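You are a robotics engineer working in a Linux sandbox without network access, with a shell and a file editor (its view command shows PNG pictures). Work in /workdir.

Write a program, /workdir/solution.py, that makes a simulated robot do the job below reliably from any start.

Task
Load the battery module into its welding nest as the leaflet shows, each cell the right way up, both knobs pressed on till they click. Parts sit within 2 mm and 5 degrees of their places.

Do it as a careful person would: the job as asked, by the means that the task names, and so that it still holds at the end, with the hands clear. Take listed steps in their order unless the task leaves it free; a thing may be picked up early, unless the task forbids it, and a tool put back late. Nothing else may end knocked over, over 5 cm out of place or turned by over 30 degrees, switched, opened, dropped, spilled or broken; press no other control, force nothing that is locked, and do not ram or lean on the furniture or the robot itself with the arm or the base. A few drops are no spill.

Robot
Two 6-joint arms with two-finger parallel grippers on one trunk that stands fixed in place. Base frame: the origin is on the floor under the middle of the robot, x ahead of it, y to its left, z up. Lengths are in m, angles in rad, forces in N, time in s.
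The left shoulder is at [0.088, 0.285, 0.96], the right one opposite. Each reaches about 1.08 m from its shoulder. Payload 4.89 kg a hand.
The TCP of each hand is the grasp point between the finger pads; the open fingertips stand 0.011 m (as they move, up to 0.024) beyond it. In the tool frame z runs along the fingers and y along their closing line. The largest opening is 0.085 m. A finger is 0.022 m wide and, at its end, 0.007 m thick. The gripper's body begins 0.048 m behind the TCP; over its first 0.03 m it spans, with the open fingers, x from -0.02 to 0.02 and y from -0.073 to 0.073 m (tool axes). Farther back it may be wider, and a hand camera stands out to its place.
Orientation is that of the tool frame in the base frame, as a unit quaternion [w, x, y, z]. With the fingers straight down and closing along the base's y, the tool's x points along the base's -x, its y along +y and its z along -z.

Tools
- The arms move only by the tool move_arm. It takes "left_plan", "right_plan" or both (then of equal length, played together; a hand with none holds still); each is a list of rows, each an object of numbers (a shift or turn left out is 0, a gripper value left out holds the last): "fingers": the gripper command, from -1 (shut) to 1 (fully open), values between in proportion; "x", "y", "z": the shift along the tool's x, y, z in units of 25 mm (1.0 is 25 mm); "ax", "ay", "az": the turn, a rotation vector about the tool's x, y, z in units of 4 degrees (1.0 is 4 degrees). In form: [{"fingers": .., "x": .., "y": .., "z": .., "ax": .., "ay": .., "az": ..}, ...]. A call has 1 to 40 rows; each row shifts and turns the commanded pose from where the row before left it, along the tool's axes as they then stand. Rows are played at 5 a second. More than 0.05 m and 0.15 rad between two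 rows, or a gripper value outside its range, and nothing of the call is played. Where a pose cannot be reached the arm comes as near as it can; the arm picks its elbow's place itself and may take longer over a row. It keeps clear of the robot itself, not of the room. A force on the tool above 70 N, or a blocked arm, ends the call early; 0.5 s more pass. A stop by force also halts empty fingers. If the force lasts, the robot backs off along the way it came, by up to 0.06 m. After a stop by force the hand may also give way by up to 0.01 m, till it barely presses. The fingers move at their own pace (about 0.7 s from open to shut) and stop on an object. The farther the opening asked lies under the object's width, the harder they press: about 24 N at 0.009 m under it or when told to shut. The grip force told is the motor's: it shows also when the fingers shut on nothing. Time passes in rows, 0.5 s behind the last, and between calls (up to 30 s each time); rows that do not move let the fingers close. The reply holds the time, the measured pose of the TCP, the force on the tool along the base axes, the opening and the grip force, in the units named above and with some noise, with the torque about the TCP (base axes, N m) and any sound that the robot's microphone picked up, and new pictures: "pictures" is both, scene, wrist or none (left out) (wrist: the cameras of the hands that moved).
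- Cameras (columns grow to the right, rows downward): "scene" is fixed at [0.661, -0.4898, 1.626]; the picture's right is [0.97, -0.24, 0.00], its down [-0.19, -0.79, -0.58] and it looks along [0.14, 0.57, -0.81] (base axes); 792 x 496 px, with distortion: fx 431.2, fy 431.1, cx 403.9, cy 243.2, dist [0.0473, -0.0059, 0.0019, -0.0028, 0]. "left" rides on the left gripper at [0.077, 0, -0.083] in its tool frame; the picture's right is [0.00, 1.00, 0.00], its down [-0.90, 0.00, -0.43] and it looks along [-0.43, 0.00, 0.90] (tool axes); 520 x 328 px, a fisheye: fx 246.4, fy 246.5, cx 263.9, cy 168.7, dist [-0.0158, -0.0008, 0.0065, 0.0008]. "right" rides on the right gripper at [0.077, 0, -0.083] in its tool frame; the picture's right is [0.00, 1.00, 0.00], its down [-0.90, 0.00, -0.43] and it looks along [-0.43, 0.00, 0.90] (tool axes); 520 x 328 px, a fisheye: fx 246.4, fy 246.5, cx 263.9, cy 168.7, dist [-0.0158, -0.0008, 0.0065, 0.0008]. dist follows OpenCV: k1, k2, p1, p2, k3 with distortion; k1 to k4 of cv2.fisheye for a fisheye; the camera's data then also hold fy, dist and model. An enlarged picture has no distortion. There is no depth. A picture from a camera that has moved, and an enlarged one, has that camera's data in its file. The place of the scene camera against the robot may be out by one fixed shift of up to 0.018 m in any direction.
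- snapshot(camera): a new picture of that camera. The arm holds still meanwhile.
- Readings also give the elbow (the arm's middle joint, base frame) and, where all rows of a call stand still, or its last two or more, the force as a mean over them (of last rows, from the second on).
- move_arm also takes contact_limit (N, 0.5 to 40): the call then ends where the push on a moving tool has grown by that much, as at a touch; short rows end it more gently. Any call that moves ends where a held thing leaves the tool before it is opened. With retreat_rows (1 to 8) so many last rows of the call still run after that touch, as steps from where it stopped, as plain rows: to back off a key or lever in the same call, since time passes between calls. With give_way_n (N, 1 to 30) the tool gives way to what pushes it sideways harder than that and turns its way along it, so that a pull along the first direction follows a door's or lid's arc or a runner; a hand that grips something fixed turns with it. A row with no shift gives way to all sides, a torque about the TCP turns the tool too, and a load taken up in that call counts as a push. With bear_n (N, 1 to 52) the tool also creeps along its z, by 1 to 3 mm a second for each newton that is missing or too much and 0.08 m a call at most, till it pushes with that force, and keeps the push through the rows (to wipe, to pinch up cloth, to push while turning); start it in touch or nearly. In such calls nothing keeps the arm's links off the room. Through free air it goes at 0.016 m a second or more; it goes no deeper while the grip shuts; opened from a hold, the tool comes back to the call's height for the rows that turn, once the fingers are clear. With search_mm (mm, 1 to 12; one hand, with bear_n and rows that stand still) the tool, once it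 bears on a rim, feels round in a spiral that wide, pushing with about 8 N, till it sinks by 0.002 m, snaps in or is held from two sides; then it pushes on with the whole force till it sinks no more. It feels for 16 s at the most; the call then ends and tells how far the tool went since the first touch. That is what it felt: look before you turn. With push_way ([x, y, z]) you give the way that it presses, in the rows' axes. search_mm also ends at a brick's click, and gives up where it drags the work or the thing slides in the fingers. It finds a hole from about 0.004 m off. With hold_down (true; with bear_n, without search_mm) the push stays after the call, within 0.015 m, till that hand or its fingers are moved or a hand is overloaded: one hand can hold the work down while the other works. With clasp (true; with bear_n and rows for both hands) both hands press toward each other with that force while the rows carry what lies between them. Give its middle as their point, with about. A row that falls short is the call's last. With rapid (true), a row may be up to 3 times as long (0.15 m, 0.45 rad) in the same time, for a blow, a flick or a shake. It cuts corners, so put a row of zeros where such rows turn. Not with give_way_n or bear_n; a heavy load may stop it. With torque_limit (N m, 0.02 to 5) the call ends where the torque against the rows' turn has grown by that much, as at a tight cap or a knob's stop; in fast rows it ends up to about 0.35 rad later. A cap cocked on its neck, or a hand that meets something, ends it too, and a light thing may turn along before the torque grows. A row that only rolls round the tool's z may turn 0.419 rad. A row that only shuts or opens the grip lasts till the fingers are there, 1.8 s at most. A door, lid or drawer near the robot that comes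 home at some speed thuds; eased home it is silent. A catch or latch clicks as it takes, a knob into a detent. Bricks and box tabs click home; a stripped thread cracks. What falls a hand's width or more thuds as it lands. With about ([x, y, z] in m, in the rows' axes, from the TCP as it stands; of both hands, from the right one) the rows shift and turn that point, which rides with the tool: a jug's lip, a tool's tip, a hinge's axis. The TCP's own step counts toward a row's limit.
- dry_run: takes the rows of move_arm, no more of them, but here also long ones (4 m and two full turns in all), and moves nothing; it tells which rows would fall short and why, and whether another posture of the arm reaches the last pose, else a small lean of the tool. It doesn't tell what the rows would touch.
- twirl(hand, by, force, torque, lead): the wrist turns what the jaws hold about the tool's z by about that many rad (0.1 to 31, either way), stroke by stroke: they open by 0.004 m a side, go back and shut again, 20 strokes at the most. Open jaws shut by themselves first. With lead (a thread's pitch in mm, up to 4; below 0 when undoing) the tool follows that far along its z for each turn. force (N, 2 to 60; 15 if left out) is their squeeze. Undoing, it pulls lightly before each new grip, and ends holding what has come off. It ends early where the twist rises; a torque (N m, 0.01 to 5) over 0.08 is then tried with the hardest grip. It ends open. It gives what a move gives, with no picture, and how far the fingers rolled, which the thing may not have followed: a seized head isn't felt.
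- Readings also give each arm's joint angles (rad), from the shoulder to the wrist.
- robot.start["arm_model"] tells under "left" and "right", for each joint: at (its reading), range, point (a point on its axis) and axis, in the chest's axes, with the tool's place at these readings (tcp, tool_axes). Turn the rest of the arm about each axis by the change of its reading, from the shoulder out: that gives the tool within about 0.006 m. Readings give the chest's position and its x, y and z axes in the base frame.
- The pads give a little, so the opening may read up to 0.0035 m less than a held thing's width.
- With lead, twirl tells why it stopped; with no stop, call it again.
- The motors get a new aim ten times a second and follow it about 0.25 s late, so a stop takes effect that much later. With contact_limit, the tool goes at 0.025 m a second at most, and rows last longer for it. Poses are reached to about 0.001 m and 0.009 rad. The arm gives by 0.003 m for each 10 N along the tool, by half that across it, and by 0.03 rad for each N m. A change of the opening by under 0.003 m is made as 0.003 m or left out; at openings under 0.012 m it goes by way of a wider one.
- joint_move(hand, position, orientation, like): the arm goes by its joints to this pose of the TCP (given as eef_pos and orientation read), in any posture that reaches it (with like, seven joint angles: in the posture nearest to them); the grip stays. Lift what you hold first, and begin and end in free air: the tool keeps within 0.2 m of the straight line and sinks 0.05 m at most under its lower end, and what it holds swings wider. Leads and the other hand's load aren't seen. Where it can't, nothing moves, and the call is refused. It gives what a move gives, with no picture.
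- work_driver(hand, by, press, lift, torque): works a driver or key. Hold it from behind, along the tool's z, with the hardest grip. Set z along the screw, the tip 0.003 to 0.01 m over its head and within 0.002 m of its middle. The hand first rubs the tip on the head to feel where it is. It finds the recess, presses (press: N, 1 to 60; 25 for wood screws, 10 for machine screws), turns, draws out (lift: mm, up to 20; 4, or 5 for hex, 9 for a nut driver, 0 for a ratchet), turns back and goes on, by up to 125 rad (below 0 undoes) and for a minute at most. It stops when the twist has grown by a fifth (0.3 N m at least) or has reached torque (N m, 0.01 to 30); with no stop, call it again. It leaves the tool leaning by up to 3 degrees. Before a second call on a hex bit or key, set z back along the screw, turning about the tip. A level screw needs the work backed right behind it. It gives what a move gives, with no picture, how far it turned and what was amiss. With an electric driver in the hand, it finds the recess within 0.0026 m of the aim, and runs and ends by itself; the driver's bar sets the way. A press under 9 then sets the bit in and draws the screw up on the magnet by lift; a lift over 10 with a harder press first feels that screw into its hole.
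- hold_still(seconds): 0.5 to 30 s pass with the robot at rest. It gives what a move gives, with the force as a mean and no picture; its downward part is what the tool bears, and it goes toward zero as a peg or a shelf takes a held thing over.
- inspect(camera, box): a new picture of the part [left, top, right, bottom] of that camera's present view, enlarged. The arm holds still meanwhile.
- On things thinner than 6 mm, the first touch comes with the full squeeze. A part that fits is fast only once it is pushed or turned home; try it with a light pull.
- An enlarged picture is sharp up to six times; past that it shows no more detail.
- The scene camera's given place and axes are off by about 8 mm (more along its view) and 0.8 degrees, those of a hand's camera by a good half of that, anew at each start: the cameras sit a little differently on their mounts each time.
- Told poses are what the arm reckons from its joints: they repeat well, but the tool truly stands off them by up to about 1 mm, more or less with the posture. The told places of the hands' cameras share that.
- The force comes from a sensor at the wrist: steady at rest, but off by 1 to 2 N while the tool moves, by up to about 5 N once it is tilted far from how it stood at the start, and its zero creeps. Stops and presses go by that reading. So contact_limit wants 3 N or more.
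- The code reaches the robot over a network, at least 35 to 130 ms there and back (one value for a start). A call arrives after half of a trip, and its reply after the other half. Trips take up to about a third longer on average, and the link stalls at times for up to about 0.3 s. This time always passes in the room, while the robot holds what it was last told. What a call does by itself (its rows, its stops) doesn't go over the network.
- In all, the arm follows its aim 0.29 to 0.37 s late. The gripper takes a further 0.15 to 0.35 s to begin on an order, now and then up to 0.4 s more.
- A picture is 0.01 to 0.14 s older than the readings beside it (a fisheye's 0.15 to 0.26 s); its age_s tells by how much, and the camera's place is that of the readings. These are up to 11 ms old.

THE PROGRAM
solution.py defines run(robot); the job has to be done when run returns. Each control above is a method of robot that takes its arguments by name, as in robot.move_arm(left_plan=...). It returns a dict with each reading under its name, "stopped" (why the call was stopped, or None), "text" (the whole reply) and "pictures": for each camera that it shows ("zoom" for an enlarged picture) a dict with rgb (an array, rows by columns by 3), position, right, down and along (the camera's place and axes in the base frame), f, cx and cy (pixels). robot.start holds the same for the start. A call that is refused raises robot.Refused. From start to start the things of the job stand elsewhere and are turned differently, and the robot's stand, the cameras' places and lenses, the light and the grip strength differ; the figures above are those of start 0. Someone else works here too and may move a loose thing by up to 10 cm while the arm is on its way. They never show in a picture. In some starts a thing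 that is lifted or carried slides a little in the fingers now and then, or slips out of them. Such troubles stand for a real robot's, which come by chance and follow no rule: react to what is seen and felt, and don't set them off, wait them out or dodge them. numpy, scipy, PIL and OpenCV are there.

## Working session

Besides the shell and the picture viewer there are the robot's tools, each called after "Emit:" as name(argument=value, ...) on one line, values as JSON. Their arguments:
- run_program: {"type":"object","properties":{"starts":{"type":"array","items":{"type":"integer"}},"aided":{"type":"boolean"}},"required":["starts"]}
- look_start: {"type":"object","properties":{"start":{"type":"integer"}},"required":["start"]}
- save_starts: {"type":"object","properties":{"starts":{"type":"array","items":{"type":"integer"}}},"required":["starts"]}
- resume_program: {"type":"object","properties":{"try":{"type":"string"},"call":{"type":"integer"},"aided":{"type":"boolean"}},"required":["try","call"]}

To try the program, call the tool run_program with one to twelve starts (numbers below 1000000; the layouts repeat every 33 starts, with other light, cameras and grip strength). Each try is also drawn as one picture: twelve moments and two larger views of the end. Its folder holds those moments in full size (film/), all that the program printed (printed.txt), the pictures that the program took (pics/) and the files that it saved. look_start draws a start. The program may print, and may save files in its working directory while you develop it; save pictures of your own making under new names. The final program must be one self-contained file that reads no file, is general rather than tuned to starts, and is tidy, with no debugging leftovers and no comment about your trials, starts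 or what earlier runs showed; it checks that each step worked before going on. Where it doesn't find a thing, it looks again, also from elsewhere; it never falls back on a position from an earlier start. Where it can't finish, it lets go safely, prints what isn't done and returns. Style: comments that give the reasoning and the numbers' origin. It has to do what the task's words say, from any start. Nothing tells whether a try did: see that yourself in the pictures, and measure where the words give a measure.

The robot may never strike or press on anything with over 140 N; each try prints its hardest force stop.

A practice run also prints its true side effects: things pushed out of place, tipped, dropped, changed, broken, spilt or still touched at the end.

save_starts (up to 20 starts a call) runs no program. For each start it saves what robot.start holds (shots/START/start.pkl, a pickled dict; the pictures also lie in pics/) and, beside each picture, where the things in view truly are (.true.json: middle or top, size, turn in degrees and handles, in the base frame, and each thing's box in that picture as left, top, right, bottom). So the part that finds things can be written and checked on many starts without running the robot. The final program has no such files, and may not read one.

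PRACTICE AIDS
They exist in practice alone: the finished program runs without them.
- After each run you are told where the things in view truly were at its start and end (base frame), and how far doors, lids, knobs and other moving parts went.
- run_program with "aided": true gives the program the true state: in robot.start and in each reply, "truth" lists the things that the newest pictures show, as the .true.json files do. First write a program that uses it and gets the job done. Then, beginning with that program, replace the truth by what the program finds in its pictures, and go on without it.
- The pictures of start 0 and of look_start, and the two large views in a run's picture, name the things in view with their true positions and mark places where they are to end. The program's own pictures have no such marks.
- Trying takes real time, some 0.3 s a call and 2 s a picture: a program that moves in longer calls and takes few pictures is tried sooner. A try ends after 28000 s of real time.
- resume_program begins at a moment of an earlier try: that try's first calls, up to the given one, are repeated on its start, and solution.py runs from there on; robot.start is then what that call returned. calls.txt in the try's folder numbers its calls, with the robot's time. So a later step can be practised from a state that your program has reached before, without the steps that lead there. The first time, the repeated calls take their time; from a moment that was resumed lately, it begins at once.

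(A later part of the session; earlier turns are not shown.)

```bash
cd /workdir && cat dev/e_finding.py dev/d_vision.py
```

```text
# ----------------------------------------------------------------------------------------------
# Finding things: a colour pattern on a chart of the table proposes places, the edges confirm them.
# ----------------------------------------------------------------------------------------------

GRID = 2 * MM
CHART_X, CHART_Y = np.arange(0.5, 1.22, GRID), np.arange(-0.74, 0.74, GRID)   # as far as the arms reach


def tints(colours):
    """How surely (0 to 1) each colour is one of the job's. Shares of the sum don't mind shadows."""
    r, g, b = np.moveaxis(colours / (colours.sum(axis=-1, keepdims=True) + 0.1), -1, 0)
    red = ramp(r + b - 2 * g, 0.18, 0.32) * ramp(r - b, 0.1, 0.2)
    blue = ramp(b - r, 0.12, 0.24)
    return {"red": red, "blue": blue, "cell": np.maximum(red, blue), "warm": ramp(r - b, 0.1, 0.22) * (1 - red), "green": ramp(2 * g - r - b, 0.12, 0.28),
            "dark": ramp(colours.max(axis=-1), 0.58, 0.42),
            "black": ramp(colours.max(axis=-1), 0.34, 0.2)}


def evidence(picture, tint):
    if tint == "shade":   # darker than its surroundings: holes, and the shadow line at the foot of a grey thing
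        grey = picture.image.max(axis=2)
        return ramp(1 - grey / (cv2.GaussianBlur(grey, (0, 0), 7) + 0.02), 0.02, 0.2)
    return tints(picture.image)[tint]


def chart(pictures, tint, level, screens=()):
    """A tint at one height over the table (rows y, columns x), and where it was seen at all."""
    x, y = np.meshgrid(np.float32(CHART_X), np.float32(CHART_Y))
    total, weight = np.zeros((2,) + x.shape, np.float32)
    plane = np.array([[GRID, 0, CHART_X[0]], [0, GRID, CHART_Y[0]], [0, 0, level], [0, 0, 1]])
    for p in pictures:
        H = np.array([[p.focal, 0, p.centre[0]], [0, p.focal, p.centre[1]], [0, 0, 1]]) @ (inv(p.T) @ plane)[:3]
        free, shown = (cv2.warpPerspective(image, H, x.shape[::-1], flags=cv2.INTER_LINEAR | cv2.WARP_INVERSE_MAP)
                       for image in (p.free(screens, level), cv2.blur(evidence(p, tint), (3, 3))))
        slant = ((x - p.eye[0]) ** 2 + (y - p.eye[1]) ** 2) / (p.eye[2] - level) ** 2
        w = free / (0.3 + slant) ** 2   # steep views weigh most
        total += w * shown
        weight += w
    return total / (weight + 1e-3), weight > 0.1


def table_top(pictures):
    """Which of the chart is table, and where its front edge is: the floor around it is dark."""
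    floor = chart(pictures, "dark", TABLE)[0]
    columns = (floor[np.abs(CHART_Y) < 0.3].mean(axis=0) > 0.45) & (CHART_X < 0.7)
    front = CHART_X[columns].max(initial=CHART_X[0]) + GRID
    rows = floor[:, (CHART_X > front) & (CHART_X < front + 0.35)].mean(axis=1) > 0.7
    return np.outer(~rows, CHART_X > front), front


def spot(x, y):
    return block(x, y, (-50, 50))


def dot(x, y, radius):
    return drum(x, y, radius, (-50, 50))


def distance(points, solids):
    return np.min([solid.distance(points) for solid in solids] + [np.ones(len(points))], axis=0)


def overlaps(shape, T, solids):
    """Whether the upper half of a thing would lie inside other things (the foot of a cell may: in the tray)."""
    body = shape.solids[0].at(T)
    points = body.grown(-min(3 * MM, body.half.min() / 2)).skin(8 * MM)
    return (distance(points[points[:, 2] >= body.T[2, 3] - 1e-6], solids) < 0).mean() > 0.12


def confirm(shape, guess, pictures, spread, screens, tries=4):
    """The better fit of those in the two pictures that show the place best."""
    points = apply(guess, shape.edges[:, :3])
    merit = np.array([p.visible(points, screens).mean() ** 2 / np.linalg.norm(p.eye - guess[:3, 3]) for p in pictures])
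    return max((search(shape, guess, [pictures[i]], spread, 5.5 * MM, screens, tries)
                for i in np.argsort(-merit)[:2] if merit[i] >= 0.3 * merit.max()), key=lambda f: f.merit)


class Pattern:
    """How a resting thing looks from above: spots of a tint at some height, with a rim that lacks the tint."""

    def __init__(self, shape, tint, level, spots, turns, rests=(np.eye(4),), spread=(4, 1, 0.3, 4), tries=4):
        self.shape, self.tint, self.level, self.spots = shape, tint, level * MM, spots
        self.turns, self.rests, self.spread, self.tries = np.asarray(turns) * DEG, rests, spread, tries
        self.size = int(max(np.linalg.norm(s.T[:2, 3]) + np.linalg.norm(s.half[:2]) for s in spots) / GRID) + 4

    def template(self, yaw):
        x, y = np.meshgrid(*[np.arange(-self.size, self.size + 1) * GRID] * 2)
        points = apply(spin(EZ, -yaw), np.c_[x.ravel(), y.ravel(), 0 * x.ravel()])
        d = distance(points, self.spots).reshape(x.shape) / GRID
        on = np.clip(0.5 - d, 0, 1)
        rim = np.clip(3.5 - d, 0, 1) - on
        return np.float32(on / on.sum() - rim / rim.sum())

    def proposals(self, pictures, screens, area, ground):
        """Poses on a ground of this height where the pattern shows, the clearest first."""
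        shown, seen = chart(pictures, self.tint, ground + self.level, screens)
        # What is wider than 80 mm both ways is the floor or other furniture, not a part.
        wide = cv2.morphologyEx(np.maximum(shown, ~seen), cv2.MORPH_OPEN, np.ones((41, 41), np.uint8))
        shown = np.maximum(shown - wide, 0) * area
        scores = np.array([cv2.filter2D(shown, -1, self.template(a), borderType=cv2.BORDER_CONSTANT) for a in self.turns])
        best, which = scores.max(axis=0), scores.argmax(axis=0)
        while best.max() > 0.15:
            row, column = np.unravel_index(best.argmax(), best.shape)
            yield flat(CHART_X[column], CHART_Y[row], ground, self.turns[which[row, column]])
            cv2.circle(best, (int(column), int(row)), self.size // 2 + 1, 0, -1)

    def find(self, pictures, known, wanted, area, ground=TABLE):
        """The best fits, up to so many, that overlap neither each other nor the known solids."""
        found, fits = [], []
        for guess in itertools.islice(self.proposals(pictures, known, area, ground), wanted + 5):
            fits += [confirm(self.shape, guess @ rest, pictures, doubt(*self.spread, rest[2, :3]), known, self.tries)
                     for rest in self.rests]
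            found, taken = [], list(known)
            for fit in sorted(fits, key=lambda f: -f.merit):
                if len(found) < wanted and fit.score > 0.55 and fit.merit > 0.4 and not overlaps(self.shape, fit.T, taken):
                    found.append(fit)
                    taken += self.shape.at(fit.T)
            if sum(f.merit > 0.72 for f in found) == wanted:
                break
        return found


HALF_TURN, FACING_ROBOT = np.arange(-180, 0, 4), np.arange(-130, -49, 2)
LONG_PART = [spot((-92, 92), (-28, 28))]
LEANING = (7, 6, 8, 4)   # long parts lie on the table, on the 10 mm rails, or aslant on both
# Large things come first: what they cover is no longer taken for something small of the same colour.
PATTERNS = [
    Pattern(NEST, "red", 15, [spot((x - 10, x + 10), (-7, 7)) for x in COLUMNS[::2]], FACING_ROBOT,
            [shift(0, 39 * MM, NEST_THICKNESS)]),
    Pattern(LEAFLET, "red", 18, [spot((x - 7, x + 7), (-5, 5)) for x in (-37.4, 0, 37.4)], FACING_ROBOT,
            [shift(-100 * MM, -8 * MM, 3 * MM) @ spin(EX, 60.5 * DEG)], (5, 3, 2, 3)),
    Pattern(PLATE, "green", 12, LONG_PART, HALF_TURN, [shift(z=8 * MM)], LEANING, 16),
    Pattern(UPPER, "warm", 20, LONG_PART, HALF_TURN, [shift(z=8 * MM)], LEANING, 16),
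    Pattern(LOWER, "dark", 24, LONG_PART, HALF_TURN, [shift(z=6 * MM)], LEANING, 30),
    Pattern(MASK, "shade", 20, [dot(x, y, 4) for x, y in POCKETS + [(x, 0) for x in POSTS]], HALF_TURN, spread=(5, 4, 3, 5)),
    Pattern(CELL, "red", 67, [dot(0, 0, 11)], [0], spread=(5, 1, 1, 1)),
    Pattern(BRIDGE, "warm", 2, [spot((-24, 24), (-24, 24))], np.arange(0, 90, 6)),
    Pattern(TERMINAL, "warm", 2, [spot((-11, 11), (-24, 24))], np.arange(0, 180, 6)),
    Pattern(KNOB, "black", 14, [dot(0, 0, 11.5)], [0], spread=(5, 1, 1, 1)),
]
# How things may lie that have fallen, on the table or on other things.
FALLEN = [
    Pattern(CELL, "cell", 11, [spot((-35, 35), (-10.5, 10.5))], HALF_TURN, [turned @ lying(CELL) for turned in EITHER_WAY],
            (5, 6, 10, 4), 10),
    Pattern(CELL, "blue", 67, [dot(0, 0, 11)], [0], [upside_down(CELL)], (5, 2, 3, 1), 10),
]
# The tray and the rails are screwed down with the nest, so they are looked for beside it.
BESIDE_NEST = {TRAY: flat(-0.275, 0.02, -NEST_THICKNESS), RAILS: flat(0.27, -0.005, -NEST_THICKNESS, np.pi / 2)}
NUMBERS = {CELL: 10, BRIDGE: 2, KNOB: 2}   # of all else there is one
SURE = 0.12   # the least margin for which way round a thing lies; clear views give 0.2 and more


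def clarity(shape, T, pictures, screens):
    """How clearly the pictures show the shape's faint edges (walls, ridge) where this pose puts them."""
    edges = shape.edges[shape.edges[:, 15] == 3]
    points, across = apply(T, edges[:, :3]), edges[:, 6:9] @ T[:3, :3].T
    contrasts = []
    for picture in pictures:
        seen = picture.visible(points, screens)
        if seen.mean() > 0.5:
            u = picture.pixels(points[seen])
            normal = unit(picture.pixels(points[seen] + 1e-4 * across[seen]) - u)
            profile = picture.sample(u[:, None] + np.linspace(-2, 2, 5)[None, :, None] * normal[:, None])
            change = np.linalg.norm(profile.max(axis=1) - profile.min(axis=1), axis=1)
            contrasts.append(np.median(change / profile.sum(axis=2).mean(axis=1)))
    return np.mean(contrasts) if contrasts else 0.0


def overhang(shape, T, pictures, screens):
    """Whether copper shows (+) or not (-) where this pose has the terminal's tab stand out past its foot."""
    foot, tab = shape.at(T)
    points = Solid(tab.T, np.maximum(tab.half - 1.5 * MM, 0)).skin(2 * MM)
    total = 0.0
    for picture in pictures:
        beyond = picture.eye + 1.5 * (points - picture.eye)
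        seen = picture.visible(points, screens) & ~foot.grown(np.array([1.2, 1.2, 0]) * MM).hides(picture.eye, beyond)
        if seen.any():
            total += (tints(picture.colours(points[seen]))["warm"] - 0.5).sum() / len(points)
    return total


def which_way(fit, pictures, screens):
    """The fit's pose or its twin, and by what margin the pictures prefer it."""
    shape, picture = fit.shape, fit.sets[0].picture
    if shape.twin is None:
        return fit.T, np.inf
    poses = [fit.T, Fit(shape, fit.T @ shape.twin, [picture], doubt(2, 0.3, 0.3, 2), 2 * MM, screens).T]
    scores = [(overhang if shape is TERMINAL else clarity)(shape, T, pictures, screens) for T in poses]
    return poses[np.argmax(scores)], abs(scores[0] - scores[1])


class Thing:
    def __init__(self, shape, T, state):
        self.shape, self.T = shape, T
        self.state = state   # fixed, loose, held or placed
        self.certainty = np.inf   # how clearly it was seen which way round it lies

    @property
    def solids(self):
        return self.shape.at(self.T)

    @property
    def spread(self):
        """How far off a close look may find it. A small thing that stands on the table has its height from that."""
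        stands = self.shape not in LONG_PARTS and abs(self.T[2, 2]) > 0.998 and self.shape.skin(self.T, 1)[:, 2].min() < TABLE + 3 * MM
        return doubt(4, 0.7, 0.4, 4) if stands else doubt(4, 3, 3, 3)


class Bench:
    """All that is known to be on the table."""

    def __init__(self):
        self.things, self.front = [], CHART_X[0]

    def of(self, shape, *states):
        return [t for t in self.things if t.shape is shape and (not states or t.state in states)]

    @property
    def nest(self):
        return self.of(NEST)[0].T

    def solids(self, *but):
        return [solid for t in self.things if t.state != "held" and t not in but for solid in t.solids]

    def stack(self):
        """The nest with the long parts that are in it, as one shape."""
        stack = Shape("stack")
        for t in self.of(NEST) + [t for t in self.things if t.state == "placed" and t.shape in LONG_PARTS]:
            stack.include(t.shape, (inv(self.nest) @ t.T)[2, 3])
        return stack

    def missing(self, shape):
        return NUMBERS.get(shape, 1) - len(self.of(shape))

    def take_stock(self, pictures):
        """Finds all loose things anew, and the fixtures that aren't known yet."""
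        table, self.front = table_top(pictures)
        self.things = [t for t in self.things if t.state != "loose"]
        for pattern in PATTERNS:
            if pattern.shape is CELL and self.of(NEST):   # the long parts that cover the rails are known by now
                self.find_beside_nest(pictures)
            self.find(pattern, pictures, table, TABLE)
        if self.of(NEST):
            on_nest = np.hypot(CHART_X - self.nest[0, 3], (CHART_Y[:, None] - self.nest[1, 3]) / 2) < 0.07
            # The table; the nest, tray and flat parts; the lower frame, the cells and the mask in the nest.
            for ground, area in ((0, table), (16, table), (39, on_nest), (89, on_nest), (110, on_nest)):
                for pattern in FALLEN:
                    self.find(pattern, pictures, area, TABLE + ground * MM)

    def find(self, pattern, pictures, area, ground):
        shape, known = pattern.shape, self.solids()
        for fit in pattern.find(pictures, known, self.missing(shape), area, ground) if self.missing(shape) else ():
            thing = Thing(shape, fit.T, "fixed" if shape in (NEST, LEAFLET) else "loose")
            thing.T, thing.certainty = which_way(fit, pictures, known)
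            self.things.append(thing)
            note("found", shape.name, where(thing.T), "score %.2f merit %.2f sure %.2f" % (fit.score, fit.merit, thing.certainty))   # DEV

    def find_beside_nest(self, pictures):
        for shape, place in BESIDE_NEST.items():
            if self.missing(shape):
                fit = confirm(shape, self.nest @ place, pictures, doubt(4, 0.5, 0.1, 1), self.solids())
                if fit.score > 0.4:
                    self.things.append(Thing(shape, fit.T, "fixed"))
                    note("found", shape.name, where(fit.T), "score %.2f merit %.2f" % (fit.score, fit.merit))   # DEV


# ----------------------------------------------------------------------------------------------
# Pictures, and fitting a shape's edges to them.
# ----------------------------------------------------------------------------------------------

def ramp(value, low, high):
    return np.clip((value - low) / (high - low), 0, 1)


class Picture:
    """An enlarged picture (it has no distortion), white-balanced so that the table reads about 1."""

    def __init__(self, data, tool, mount, screens=(), white=None):
        self.tool, self.mount, self.screens = tool, mount, list(screens)
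        self.focal, self.centre = float(data["f"]), np.array([data["cx"], data["cy"]], float)
        rgb = np.asarray(data["rgb"], np.float32)
        self.size = np.array(rgb.shape[1::-1])
        if white is None:
            # The table is the largest pale area in a wide view; its median colour serves as white.
            some = rgb[::4, ::4].reshape(-1, 3)
            pale = some[some.min(axis=1) > 0.62 * some.max(axis=1)]
            pale = pale if len(pale) > 200 else some
            bright = pale.sum(axis=1)
            white = np.median(pale[bright > 0.62 * np.percentile(bright, 92)], axis=0)
        self.white = white
        self.image = cv2.GaussianBlur(rgb / np.maximum(white, 1), (0, 0), 0.9)

    @property
    def T(self):
        return self.tool @ self.mount

    @property
    def eye(self):
        return self.T[:3, 3]

    def project(self, X):
        """Pixels of points given in the camera's axes."""
        return X[..., :2] / np.maximum(X[..., 2:], 1e-3) * self.focal + self.centre

    def pixels(self, points):
        return self.project(apply(inv(self.T), points))

    def sample(self, pixels):
        grid = np.asarray(pixels, np.float32)
        return cv2.remap(self.image, grid[..., 0], grid[..., 1], cv2.INTER_LINEAR, borderMode=cv2.BORDER_REPLICATE)

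    def colours(self, points):
        return self.sample(self.pixels(points)[None])[0]

    def visible(self, points, solids=()):
        u = self.pixels(points)
        seen = (u > 3).all(axis=1) & (u < self.size - 4).all(axis=1)
        if seen.any():
            eye, middle = self.eye, points.mean(axis=0)
            solids = self.screens + list(solids)
            spread = np.linalg.norm(points - middle, axis=1).max()
            centres = np.reshape([solid.T[:3, 3] for solid in solids], (-1, 3))
            for solid, aside in zip(solids, np.linalg.norm(np.cross(centres - eye, unit(middle - eye)), axis=1)):
                if aside < solid.radius + spread:
                    seen &= ~solid.hides(eye, points)
        return seen

    def free(self, solids, level):
        """Mask of the pixels that see down to this height past the hand and the given solids."""
        mask = np.ones(self.image.shape[:2], np.uint8)
        for solid in self.screens + list(solids):
            points = solid.skin(0.01)
            X = apply(inv(self.T), points[points[:, 2] > level - 2 * MM])
            X = X[X[:, 2] > 0.01]
            if len(X) > 2:
                cv2.fillConvexPoly(mask, cv2.convexHull(self.project(X).astype(np.int32)), 0)
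        return mask.astype(np.float32)


class Matches:
    """For each visible edge point of a shape, the nearest fitting edge in one picture."""

    def __init__(self, picture, shape, T, reach, screens=(), creases=True):
        self.picture = picture
        point, tangent, outward, colour, crease = shape.seen_from(apply(inv(T), picture.eye))
        own = [solid.grown(-0.45 * MM) for solid in shape.at(T)]
        keep = picture.visible(apply(T, point), own + list(screens)) & (creases | ~crease)
        self.point, tangent, outward, colour = point[keep], tangent[keep], outward[keep], colour[keep]
        self.crease, self.count, self.share = crease[keep], int(keep.sum()), keep.mean()
        if not self.count:
            return
        C = inv(picture.T) @ T
        X = apply(C, self.point)
        u = picture.project(X)
        along = unit(picture.project(apply(C, self.point + 1e-4 * tangent)) - u)
        self.normal = np.c_[along[:, 1], -along[:, 0]]
        out = picture.project(apply(C, self.point + 1e-4 * outward)) - u
        self.normal *= np.where((self.normal * out).sum(axis=1) < 0, -1, 1)[:, None]
        self.pixel = X[:, 2] / picture.focal

        span = np.maximum(reach / self.pixel, 2.0)
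        steps = np.arange(-np.ceil(span.max()) - 2, np.ceil(span.max()) + 3)
        line = u[:, None] + steps[None, :, None] * self.normal[:, None]
        profile = sum(picture.sample(line + side * along[:, None]) for side in (-1.5, 0, 1.5)) / 3
        change, steps = profile[:, :-2] - profile[:, 2:], steps[1:-1]
        strength = np.where(colour.any(axis=1)[:, None], (change * colour[:, None]).sum(axis=2),
                            np.linalg.norm(change, axis=2) * 0.58)
        # A change is judged against the brightness there, so that edges on black parts count too.
        floor = 0.008 + 0.028 * profile[:, 1:-1].mean(axis=2)
        peak = np.zeros(strength.shape, bool)
        peak[:, 1:-1] = (strength[:, 1:-1] >= strength[:, :-2]) & (strength[:, 1:-1] > strength[:, 2:])
        peak &= (strength > floor) & (np.abs(steps) <= span[:, None])
        merit = np.where(peak, strength * np.exp(-(steps / span[:, None]) ** 2), 0)
        i, best = np.arange(self.count), np.clip(merit.argmax(axis=1), 1, len(steps) - 2)
        a, b, c = strength[i, best - 1], strength[i, best], strength[i, best + 1]
        where = steps[best] + np.clip(0.5 * (a - c) / np.minimum(a - 2 * b + c, -1e-9), -1, 1)
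        self.found = merit.max(axis=1) > 0
        self.quality = self.found * np.clip(b / (3 * floor[i, best]), 0, 1)
        self.target = u + where[:, None] * self.normal

    def miss(self, T):
        """How far each edge lies from its match, as a length at the thing's distance."""
        u = self.picture.project(apply(inv(self.picture.T) @ T, self.point))
        return ((u - self.target) * self.normal).sum(axis=1) * self.pixel

    def slopes(self, T):
        """Change of the misses with a nudge of the thing, and with a nudge of the camera."""
        C, picture = inv(self.picture.T) @ T, self.picture
        X = apply(C, self.point)
        u = picture.project(X)
        g = np.stack([((picture.project(X + 1e-5 * e) - u) * self.normal).sum(axis=1) for e in np.eye(3)], axis=1)
        g *= self.pixel[:, None] / 1e-5
        own = g @ C[:3, :3]
        return np.c_[own, np.cross(self.point, own)], -np.c_[g, np.cross(X, g)]

    def weights(self, miss, reach):
        # Neighbouring points err alike, so each counts as if it were good to 0.5 mm or a pixel.
        return self.quality / (1 + (miss / (0.3 * reach)) ** 2) ** 2 / (0.5 * MM + self.pixel) ** 2


def doubt(place, height, tilt, yaw, up=EZ):
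    """How far a pose may be off (mm, mm, degrees, degrees), in the order of a nudge; up is in the thing's axes."""
    share = np.square(up)
    return np.r_[(place + (height - place) * share) * MM, (tilt + (yaw - tilt) * share) * DEG]


class Fit:
    """The pose that lays a shape's edges on those in the pictures, sought from a guess."""

    REACHES = np.array([12, 8, 5.5, 4, 2.8, 2, 1.4, 1, 0.7, 0.7]) * MM

    def __init__(self, shape, guess, pictures, spread, reach=4 * MM, screens=(), start=None):
        self.shape, self.T = shape, guess if start is None else start
        self.score, self.count, self.merit, self.error = 0.0, 0, 0.0, np.full(6, np.inf)
        prior = np.diag(1 / spread ** 2)
        for r in self.REACHES[self.REACHES <= reach * 1.01]:
            sets = [Matches(p, shape, self.T, r, screens, r < 3 * MM) for p in pictures]
            sets = [m for m in sets if m.count]
            if not sets:
                return
            for _ in range(3):
                H, g = prior.copy(), prior @ offset(guess, self.T)
                for m in sets:
                    miss, J = m.miss(self.T), m.slopes(self.T)[0]
                    w = m.weights(miss, r)
                    H += J.T @ (J * w[:, None])
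                    g += J.T @ (w * miss)
                self.T = nudge(self.T, -np.linalg.solve(H, g))
        # The score is the share of the visible outline that has a matching edge right on it.
        hits = np.concatenate([(m.found & (np.abs(m.miss(self.T)) < 0.3 * MM + 0.5 * m.pixel))[~m.crease] for m in sets])
        self.sets, self.count = sets, len(hits)
        self.score = hits.mean() if self.count else 0.0
        self.merit = self.score * np.sqrt(max(m.share for m in sets))   # a thing that is mostly hidden proves less
        self.error = np.sqrt(np.diag(np.linalg.inv(H)))


def search(shape, guess, pictures, spread, reach, screens=(), tries=12):
    """The best fit from the guess and, unless that is convincing, from starts scattered about it."""
    middle = pose(shape.solids[0].T[:3, 3])
    steps = np.random.default_rng(0).uniform(-1.4, 1.4, (tries, 6)) * spread
    best = Fit(shape, guess, pictures, spread, reach, screens)
    for step in steps:
        if best.score > 0.8 or not best.count:
            break
        fit = Fit(shape, guess, pictures, spread, reach, screens, nudge(guess @ middle, step) @ inv(middle))
        best = max(best, fit, key=lambda f: f.merit)
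    # A row of like holes also fits, though less well, one hole along.
    shifted = [best.T @ shift(x) for x in (shape.pitch, -shape.pitch) if x and best.score < 0.8]
    return max([best] + [Fit(shape, T, pictures, spread, reach, screens) for T in shifted], key=lambda f: f.merit)


def adjust_mount(mount, sightings):
    """The camera's mount that best explains several sightings (shape, pose, spread, pictures) together."""
    poses = [T for _, T, _, _ in sightings]
    for reach in np.repeat(Fit.REACHES[4:], 2):
        H = np.diag(1 / np.concatenate([doubt(10, 10, 2, 2)] + [spread for _, _, spread, _ in sightings]) ** 2)
        g = H @ np.concatenate([np.zeros(6)] + [offset(s[1], T) for s, T in zip(sightings, poses)])
        for i, ((shape, _, _, pictures), T) in enumerate(zip(sightings, poses)):
            for picture in pictures:
                picture.mount = mount
                m = Matches(picture, shape, T, reach)
                if m.count:
                    miss, J = m.miss(T), np.zeros((m.count, len(g)))
                    J[:, 6 * i + 6:6 * i + 12], J[:, :6] = m.slopes(T)
                    w = m.weights(miss, reach)
                    H += J.T @ (J * w[:, None])
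                    g += J.T @ (w * miss)
        steps = -np.linalg.solve(H, g).reshape(-1, 6)
        mount, poses = nudge(mount, steps[0]), [nudge(T, step) for T, step in zip(poses, steps[1:])]
    return mount, poses
```

```bash
cd /workdir && cat dev/c_parts.py dev/b_shape.py
```

```text
# ----------------------------------------------------------------------------------------------
# The things of the job. Sizes (mm) were measured in calibrated close-up pictures. A part's origin
# is the middle of its underside; x runs along the module toward its right end, as the leaflet
# draws it with the marks in front, and z is up as the part is to be built in.
# ----------------------------------------------------------------------------------------------

TABLE = 0.74   # height of the table top
COLUMNS = (-52, -26, 0, 26, 52)
POCKETS = [(x, y) for x in COLUMNS for y in (13, -13)]
POSTS = (-80, 80)
OUTLINE = rectangle((-92, 92), (-28, 28), corner=6)   # shared by the four long parts
EITHER_WAY, ANY_WAY = ([spin(EZ, a * DEG) for a in range(0, 360, step)] for step in (180, 15))
NEST_THICKNESS, POST_HEIGHT = 15 * MM, 107 * MM


def make_nest():
    s = Shape("nest")   # its origin is on top of the base plate
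    s.solids = [block((-110, 110), (-48, 48), (-15, 0))]
    for x in COLUMNS:
        s.edge(rectangle((x - 10, x + 10), (-46, -32), 1, 2.2), 0, PLAIN, paint=True)
    for x in POSTS:
        s.solids.append(drum(x, 0, 5, (0, 106)))
        s.rod(x, 0, 5, (12, 103), PLAIN)
        s.edge(circle(x, 0, 5, 16), 104.5, PLAIN, crease=False)
        for y in (-38, 38):
            s.edge(circle(x * 1.25, y, 4.6, 10), 0.3, PLAIN, paint=True)
    return s


def make_leaflet():
    s = Shape("leaflet")   # an A3 board; its origin is the middle of its lower edge, and z points out of the print
    s.solids = [block((-210, 210), (0, 297), (-3, 0))]
    s.edge(rectangle((20.8, 179.2), (10.8, 80.6), 2, 5), 0, DARK, paint=True)   # the drawing "from above"
    for x in 100 + 0.72 * np.array(COLUMNS):
        s.edge(rectangle((x - 7.4, x + 7.4), (11, 22.7), 1, 2.5), 0, PLAIN, paint=True)
    s.edge(line((-200, 0), (200, 0), 50, (0, -1)), 0, LIGHT, paint=True)
    return s


def make_tray():
    s = Shape("cell tray")
    s.solids = [block((-128, 128), (-50, 50), (0, 18))]
    s.edge(rectangle((-128, 128), (-50, 50), 5, 5), 18, LIGHT, crease=False)
    for x in (-120, 120):
        s.edge(circle(x, 0, 4.6, 10), 18, PLAIN, paint=True)
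    return s


def make_rails():
    s = Shape("rails")
    for y in (-45, 45):
        s.solids.append(block((-150, 150), (y - 6, y + 6), (0, 10)))
        s.edge(rectangle((-150, 150), (y - 6, y + 6), 1, 5), 10, LIGHT, crease=False)
    return s


def make_plate():
    s = Shape("insulating plate")
    s.solids = [block((-92, 92), (-28, 28), (0, 4))]
    s.turns = EITHER_WAY
    s.slab(OUTLINE, (0, 4), GREEN, crease=False)
    for x in POSTS:
        s.edge(circle(x, 0, 5.25, 20), 4, GREEN, hole=True, crease=False)
    return s


def make_lower_frame():
    s = Shape("lower cell frame")
    s.solids = [block((-92, 92), (-28, 28), (0, 19))]
    s.turns = EITHER_WAY
    s.slab(OUTLINE, (0, 20), DARK)
    for x, y in POCKETS:
        s.edge(circle(x, y, 10.75, 14), 18.6, LIGHT, hole=True, paint=True)   # below the pocket's chamfer
    for x in POSTS:
        s.solids.append(drum(x, 0, 9.5, (0, 58)))
        s.rod(x, 0, 9.5, (36, 56), DARK)
        s.edge(circle(x, 0, 9.5), 58, DARK)
        s.edge(circle(x, 0, 5.45, 14), 58, LIGHT, hole=True, paint=True)
    return s


def make_upper_frame():
    s = Shape("upper cell frame")
    s.solids = [block((-92, 92), (-28, 28), (0, 12))]
    s.slab(OUTLINE, (0, 12), WARM)
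    s.edge(rectangle((-66, 66), (-28, 28), 1), 16, WARM, crease=False)
    for x, y in POCKETS:
        s.edge(circle(x, y, 10.8, 16), 12, WARM, hole=True, crease=False)
    for x in POSTS:
        s.edge(circle(x, 0, 5.2, 14), 12, WARM, hole=True)
    # Walls 4 mm high part the top into two wide bays for the bridges and a narrow one at the right end.
    s.solids += [block((-66, 66), (25 * side, 28 * side), (11, 16)) for side in (-1, 1)]
    s.solids += [block((x - 1, x + 1), (-28, 28), (11, 16)) for x in (-65, -13, 39, 65)]
    for x, side in itertools.product((-13, 39), (-1, 1)):
        s.edge(line((x + 0.9 * side, -24), (x + 0.9 * side, 24), 16, (side, 0)), 16, PLAIN, faint=True)
    s.twin = spin(EZ, np.pi)
    return s


def make_mask():
    s = Shape("welding mask")   # a 5 mm plate on ten nozzles
    s.solids = [block((-92, 92), (-28, 28), (15, 20)), block((-59, 59), (-20, 20), (0, 15))]
    s.turns = EITHER_WAY
    s.slab(rectangle((-92, 92), (-28, 28), 6, 5), (15, 20), PLAIN)
    for x, y in POCKETS:
        s.edge(circle(x, y, 4, 12), 20, LIGHT, hole=True, paint=True)
    for x in POSTS:
        s.edge(circle(x, 0, 5.3, 14), 20, PLAIN, hole=True, paint=True)
    return s


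def make_bridge():
    s = Shape("bridge bus bar")
    s.solids = [block((-24, 24), (-24, 24), (0, 1.4)), block((-3.5, 3.5), (-24, 24), (0, 12))]
    s.turns = EITHER_WAY
    s.slab(rectangle((-24.1, 24.1), (-24.1, 24.1), 1, 2), (0, 1.4), PLAIN, crease=False)
    s.edge(rectangle((-3.5, 3.5), (-24, 24), 0.5, 2), 11.8, PLAIN, faint=True)
    s.twin = spin(EZ, np.pi / 2)
    return s


def make_terminal():
    s = Shape("terminal bus bar")
    s.solids = [block((-11, 11), (-24, 24), (0, 1.4)), block((9.8, 11.2), (-14, 14), (0, 13))]
    s.slab(rectangle((-11.2, 11.2), (-24.1, 24.1), 1, 2), (0, 1.4), PLAIN, crease=False)
    s.edge(rectangle((9.9, 11.2), (-14, 14), 0.2, 2), 12.8, PLAIN, faint=True)
    s.twin = spin(EZ, np.pi)
    return s


def make_cell():
    s = Shape("battery cell")   # z points to the red end
    s.solids = [drum(0, 0, 10.5, (0, 70))]
    s.turns = ANY_WAY
    s.rod(0, 0, 10.5, (1, 57), BLUE)
    s.rod(0, 0, 10.5, (61, 69), RED)
    s.edge(circle(0, 0, 10.5, 48), 69.4, RED, crease=False)
    s.edge(circle(0, 0, 4.55, 20), 70, RED, hole=True, paint=True)
    s.edge(circle(0, 0, 10.5, 48), 0.3, BLUE, face=-1, crease=False)
    s.edge(circle(0, 0, 9, 32), 0, BLUE, face=-1, hole=True, paint=True)
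    return s


def make_knob():
    s = Shape("knob")   # its bore opens downward
    s.solids = [drum(0, 0, 11, (0, 20)), drum(0, 0, 8.5, (20, 22.5))]
    s.turns = ANY_WAY
    s.rod(0, 0, 10.9, (1, 19), DARK)
    s.edge(circle(0, 0, 10.9, 48), 0.3, DARK, face=-1, crease=False)
    s.edge(circle(0, 0, 10.9, 48), 19.9, DARK, crease=False)
    return s


NEST, LEAFLET, TRAY, RAILS = make_nest(), make_leaflet(), make_tray(), make_rails()
PLATE, LOWER, UPPER, MASK = make_plate(), make_lower_frame(), make_upper_frame(), make_mask()
BRIDGE, TERMINAL, CELL, KNOB = make_bridge(), make_terminal(), make_cell(), make_knob()
LONG_PARTS = (PLATE, LOWER, UPPER, MASK)
LOWER.pitch = UPPER.pitch = MASK.pitch = 26 * MM


def lying(shape):
    """The pose of a round thing on its side, with its middle over the origin and its top toward x."""
    body = shape.solids[0]
    return shift(z=body.half[0]) @ spin(EY, np.pi / 2) @ inv(body.T)


def upside_down(shape):
    return shift(z=shape.skin(np.eye(4), 1)[:, 2].max()) @ spin(EX, np.pi)


class Place:
    """Where a part belongs, in the nest's axes. It meets its guide (post, pocket, bay) entry above its seat."""

    def __init__(self, name, shape, x, y, z, entry, gaps=(0,), turned=np.eye(4)):
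        self.name, self.shape, self.T = name, shape, shift(x * MM, y * MM, z * MM) @ turned
        self.entry = entry * MM
        self.gaps = np.array(gaps) * MM   # where the fingers have no room, it is let go that high in its guide
        self.thing = None   # the thing that sits there


def places(plus):
    """The leaflet's steps in order; plus tells which columns the nest marks with +."""
    cells = [Place(f"cell {i + 1} of the {row} row", CELL, x, y, 4, 20, (0, 14), np.eye(4) if plus[i] else upside_down(CELL))
             for row, y in (("back", 13), ("front", -13)) for i, x in enumerate(COLUMNS)]
    return [Place("insulating plate", PLATE, 0, 0, 0, 107, (0, 2, 3.5)),
            Place("lower cell frame", LOWER, 0, 0, 4, 103), *cells,
            Place("upper cell frame", UPPER, 0, 0, 62, 45),
            Place("terminal bus bar", TERMINAL, 52, 0, 74, 4),
            Place("left bridge bus bar", BRIDGE, -39, 0, 74, 4),
            Place("middle bridge bus bar", BRIDGE, 13, 0, 74, 4),
            Place("welding mask", MASK, 0, 0, 75.4, 16.6),
            Place("left knob", KNOB, -80, 0, 95.4, 11.6),
            Place("right knob", KNOB, 80, 0, 95.4, 11.6)]


# The gripper, in the tool's axes.

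def fingertip(opening):
    """How far the fingertips stand beyond the TCP: they ride on 57 mm links (found by touching the table)."""
    return np.sqrt((57 * MM) ** 2 - (opening / 2 - 5.5 * MM) ** 2) - 32.7 * MM


def strut(a, b, width, thickness):
    """A link from a to b (y, z in mm), this wide along x."""
    a, b = np.r_[0, a] * MM, np.r_[0, b] * MM
    z = unit(b - a)
    return Solid(pose((a + b) / 2, np.c_[EX, np.cross(z, EX), z]),
                 (width / 2 * MM, thickness / 2 * MM, np.linalg.norm(b - a) / 2 + 6 * MM))


def finger_solids(opening):
    y, tip = opening / 2 / MM, fingertip(opening) / MM
    solids = []
    for side in (-1, 1):
        pad = (side * y, side * (y + 7))
        solids += [block((-11, 11), pad, (tip - 38, tip - 3)), block((-8, 8), pad, (tip - 3, tip)),
                   block((-7.5, 7.5), (side * (y + 7), side * (y + 13)), (tip - 42, tip - 5))]
    return solids


def linkage_solids(opening):
    y, tip = opening / 2 / MM, fingertip(opening) / MM
    solids = []
    for side in (-1, 1):
        solids += [strut((side * (y + 7), tip - 48), (side * (y + 25), tip - 53), 28, 20),
                   strut((side * (y + 7), tip - 48), (side * 13, -81), 39, 13),
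                   strut((side * (y + 25), tip - 53), (side * (58 + y / 6), -82), 28, 16)]
    return solids


PALM = [block((-20, 20), (-42, 42), (-90, -48))]
HOUSINGS = [drum(0, 0, 43, (-200, -86)), block((-56, -25), (-20, 20), (-132, -88)),   # base, and the box on its back
            block((58, 104), (-18, 18), (-118, -76)), block((30, 90), (-12, 12), (-150, -100))]   # camera, bracket
PADS_AXES = pose(rotation=np.c_[EZ, EX, EY])


def make_pads(opening):
    """Edges of the two pads, in axes whose z is the closing line: far side, tip, and the rubber's front seam."""
    s = Shape("pads")
    y, tip = opening / 2 / MM, fingertip(opening) / MM
    for side in (-1, 1):
        s.edge(line((tip - 35, -11), (tip - 7, -11), 24, (0, -1)), side * y, DARK, face=-side, crease=False)
        s.edge(line((tip, -5), (tip, 4), 16, (1, 0)), side * y, DARK, face=-side, crease=False)
        s.edge(line((tip - 35, 11), (tip - 7, 11), 24, (0, 1)), side * (y + 1.5), DARK, face=-side, paint=True)
    return s


# ----------------------------------------------------------------------------------------------
# Shapes: solids for clearance and occlusion, edges for finding a thing's pose in a picture.
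# ----------------------------------------------------------------------------------------------

# How a thing stands out from a grey background, as weights on white-balanced red, green, blue.
PLAIN = (0, 0, 0)   # no rule: any change of colour counts
DARK = (-0.33, -0.34, -0.33)
LIGHT = (0.33, 0.34, 0.33)
GREEN = (-0.7, 1.4, -0.7)
WARM = (0.9, 0, -0.9)
RED = (1.0, -0.5, -0.5)
BLUE = (-1.2, 0.4, 0.8)


class Solid:
    """A box or an upright cylinder: half sizes about the origin of its pose."""

    def __init__(self, T, half, round_=False):
        self.T, self.half, self.round = T, np.asarray(half, float), round_
        self.radius = np.linalg.norm(self.half)

    def at(self, T):
        return Solid(T @ self.T, self.half, self.round)

    def grown(self, by):
        return Solid(self.T, self.half + by, self.round)

    def local(self, points):
        return (points - self.T[:3, 3]) @ self.T[:3, :3]

    def distance(self, points):
        p = self.local(points)
        d = np.abs(p) - self.half
        if self.round:
            d = np.c_[np.hypot(p[:, 0], p[:, 1]) - self.half[0], d[:, 2]]
        return np.linalg.norm(np.maximum(d, 0), axis=1) + np.minimum(d.max(axis=1), 0)

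    def hides(self, eye, points):
        """Which of the sight lines from the eye to the points pass through this solid."""
        o = self.local(eye)
        d = self.local(points) - o
        d[np.abs(d) < 1e-9] = 1e-9
        a, b = (-self.half - o) / d, (self.half - o) / d
        enter, leave = np.minimum(a, b).max(axis=1), np.maximum(a, b).min(axis=1)
        if self.round:
            dd = (d[:, :2] ** 2).sum(axis=1)
            middle = -(d[:, :2] @ o[:2]) / dd
            square = middle ** 2 - (o[:2] @ o[:2] - self.half[0] ** 2) / dd
            root = np.sqrt(np.maximum(square, 0))
            enter, leave = np.maximum(enter, middle - root), np.minimum(leave, middle + root)
        return np.maximum(enter, 0) < np.minimum(leave, 1) - 1e-9

    def skin(self, spacing):
        """Points on the surface."""
        grid = [np.linspace(-h, h, max(2, int(np.ceil(2 * h / spacing)) + 1)) for h in self.half]
        if self.round:
            a = np.linspace(0, 2 * np.pi, max(8, int(2 * np.pi * self.half[0] / spacing)), endpoint=False)
            p = [(self.half[0] * np.cos(b), self.half[0] * np.sin(b), z) for b in a for z in grid[2]]
            p += [(0, 0, -self.half[2]), (0, 0, self.half[2])]
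        else:
            p = np.array(list(itertools.product(*grid)))
            p = p[(np.abs(p) > self.half - 1e-9).any(axis=1)]
        return apply(self.T, p)


def block(x, y, z):
    """A box from its ranges in mm."""
    ranges = np.sort(np.array([x, y, z], float)) * MM
    return Solid(pose(ranges.mean(axis=1)), np.diff(ranges)[:, 0] / 2)


def drum(x, y, radius, z):
    """An upright cylinder from its middle, radius and range of height in mm."""
    return Solid(shift(x * MM, y * MM, np.mean(z) * MM), np.array([radius, radius, (z[1] - z[0]) / 2]) * MM, True)


def rectangle(x, y, corner=0.0, spacing=3.0):
    """Points (mm) and outward normals along a rectangle's sides, sparing its corners."""
    points, normals = [], []
    for axis, (along, ends) in enumerate(((y, x), (x, y))):
        n = max(2, round((along[1] - along[0] - 2 * corner) / spacing))
        for s in along[0] + corner + (np.arange(n) + 0.5) / n * (along[1] - along[0] - 2 * corner):
            for end, sign in zip(ends, (-1, 1)):
                points.append((end, s) if axis == 0 else (s, end))
                normals.append((sign, 0) if axis == 0 else (0, sign))
    return np.array(points, float), np.array(normals, float)


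def line(a, b, n, normal):
    return np.linspace(a, b, n), np.tile(np.array(normal, float), (n, 1))


def circle(x, y, radius, n=20):
    a = (np.arange(n) + 0.5) * 2 * np.pi / n
    normals = np.c_[np.cos(a), np.sin(a)]
    return normals * radius + (x, y), normals


class Shape:
    """What is known of one kind of thing. All sizes are given in mm, in the thing's own axes."""

    def __init__(self, name):
        self.name, self.solids, self.rods = name, [], []
        self.edges = np.zeros((0, 16))
        self.turns = [np.eye(4)]   # the turns that change nothing about it
        self.pitch = 0.0   # of its row of holes, if it has one
        self.twin = None   # a turn that leaves the outline as it is, though not the faint edges within

    def edge(self, outline, z, colour, face=1, hole=False, paint=False, crease=True, faint=False):
        """An edge between an upright wall and the top (face 1) or bottom (face -1), or a painted line."""
        points, normals = outline
        n = len(points)
        wall = np.c_[normals, np.zeros(n)] * (-1 if hole else 1)
        kind = 3 if faint else 2 if paint else int(crease)
        rows = np.c_[points * MM, np.full(n, z * MM), np.cross(EZ, wall), wall,
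                     np.tile(np.r_[EZ * face, colour, kind], (n, 1))]
        self.edges = np.vstack([self.edges, rows])

    def slab(self, outline, z, colour, crease=True):
        self.edge(outline, z[1], colour, crease=crease)
        self.edge(outline, z[0], colour, face=-1, crease=crease)

    def rod(self, x, y, radius, z, colour):
        """The two flanks of an upright cylinder, which depend on where it is seen from."""
        self.rods.append((np.array([x, y]) * MM, radius * MM, np.array(z) * MM, colour))

    def include(self, other, height):
        """Takes in another shape that sits this much higher."""
        edges = other.edges.copy()
        edges[:, 2] += height
        self.edges = np.vstack([self.edges, edges])
        self.solids += other.at(shift(z=height))
        self.rods += [(middle, radius, z + height, colour) for middle, radius, z, colour in other.rods]

    def at(self, T):
        return [solid.at(T) for solid in self.solids]

    def middle(self, T):
        return apply(T, self.solids[0].T[:3, 3])

    def skin(self, T, spacing=8 * MM):
        return np.vstack([solid.skin(spacing) for solid in self.at(T)])

    def seen_from(self, eye):
        """Points, tangents, outward normals and colours of the edges that face the eye."""
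        point, tangent, wall, face, colour = (self.edges[:, i:i + 3] for i in range(0, 15, 3))
        kind = self.edges[:, 15]
        view = unit(eye - point)
        a, b = (wall * view).sum(axis=1), (face * view).sum(axis=1)
        outline = np.where(kind == 2, b > 0.1, (a > 0) != (b > 0)) & (kind != 3)
        crease = (kind == 1) & (a > 0.12) & (b > 0.12) | (kind == 3) & (b > 0.12)
        colour = np.where(outline[:, None], colour, 0)
        rows = [np.c_[point, tangent, wall, colour, crease][outline | crease]]
        for middle, radius, z, tint in self.rods:
            d = eye[:2] - middle
            if np.linalg.norm(d) < 1.3 * radius:
                continue
            heights = np.linspace(z[0], z[1], max(2, round((z[1] - z[0]) / (2.5 * MM))))
            for sign in (-1, 1):
                angle = np.arctan2(d[1], d[0]) + sign * np.arccos(radius / np.linalg.norm(d))
                out = np.array([np.cos(angle), np.sin(angle), 0])
                rows.append([np.r_[middle + radius * out[:2], h, EZ, out, tint, 0] for h in heights])
        rows = np.vstack(rows)
        return rows[:, 0:3], rows[:, 3:6], rows[:, 6:9], rows[:, 9:12], rows[:, 12] > 0
```

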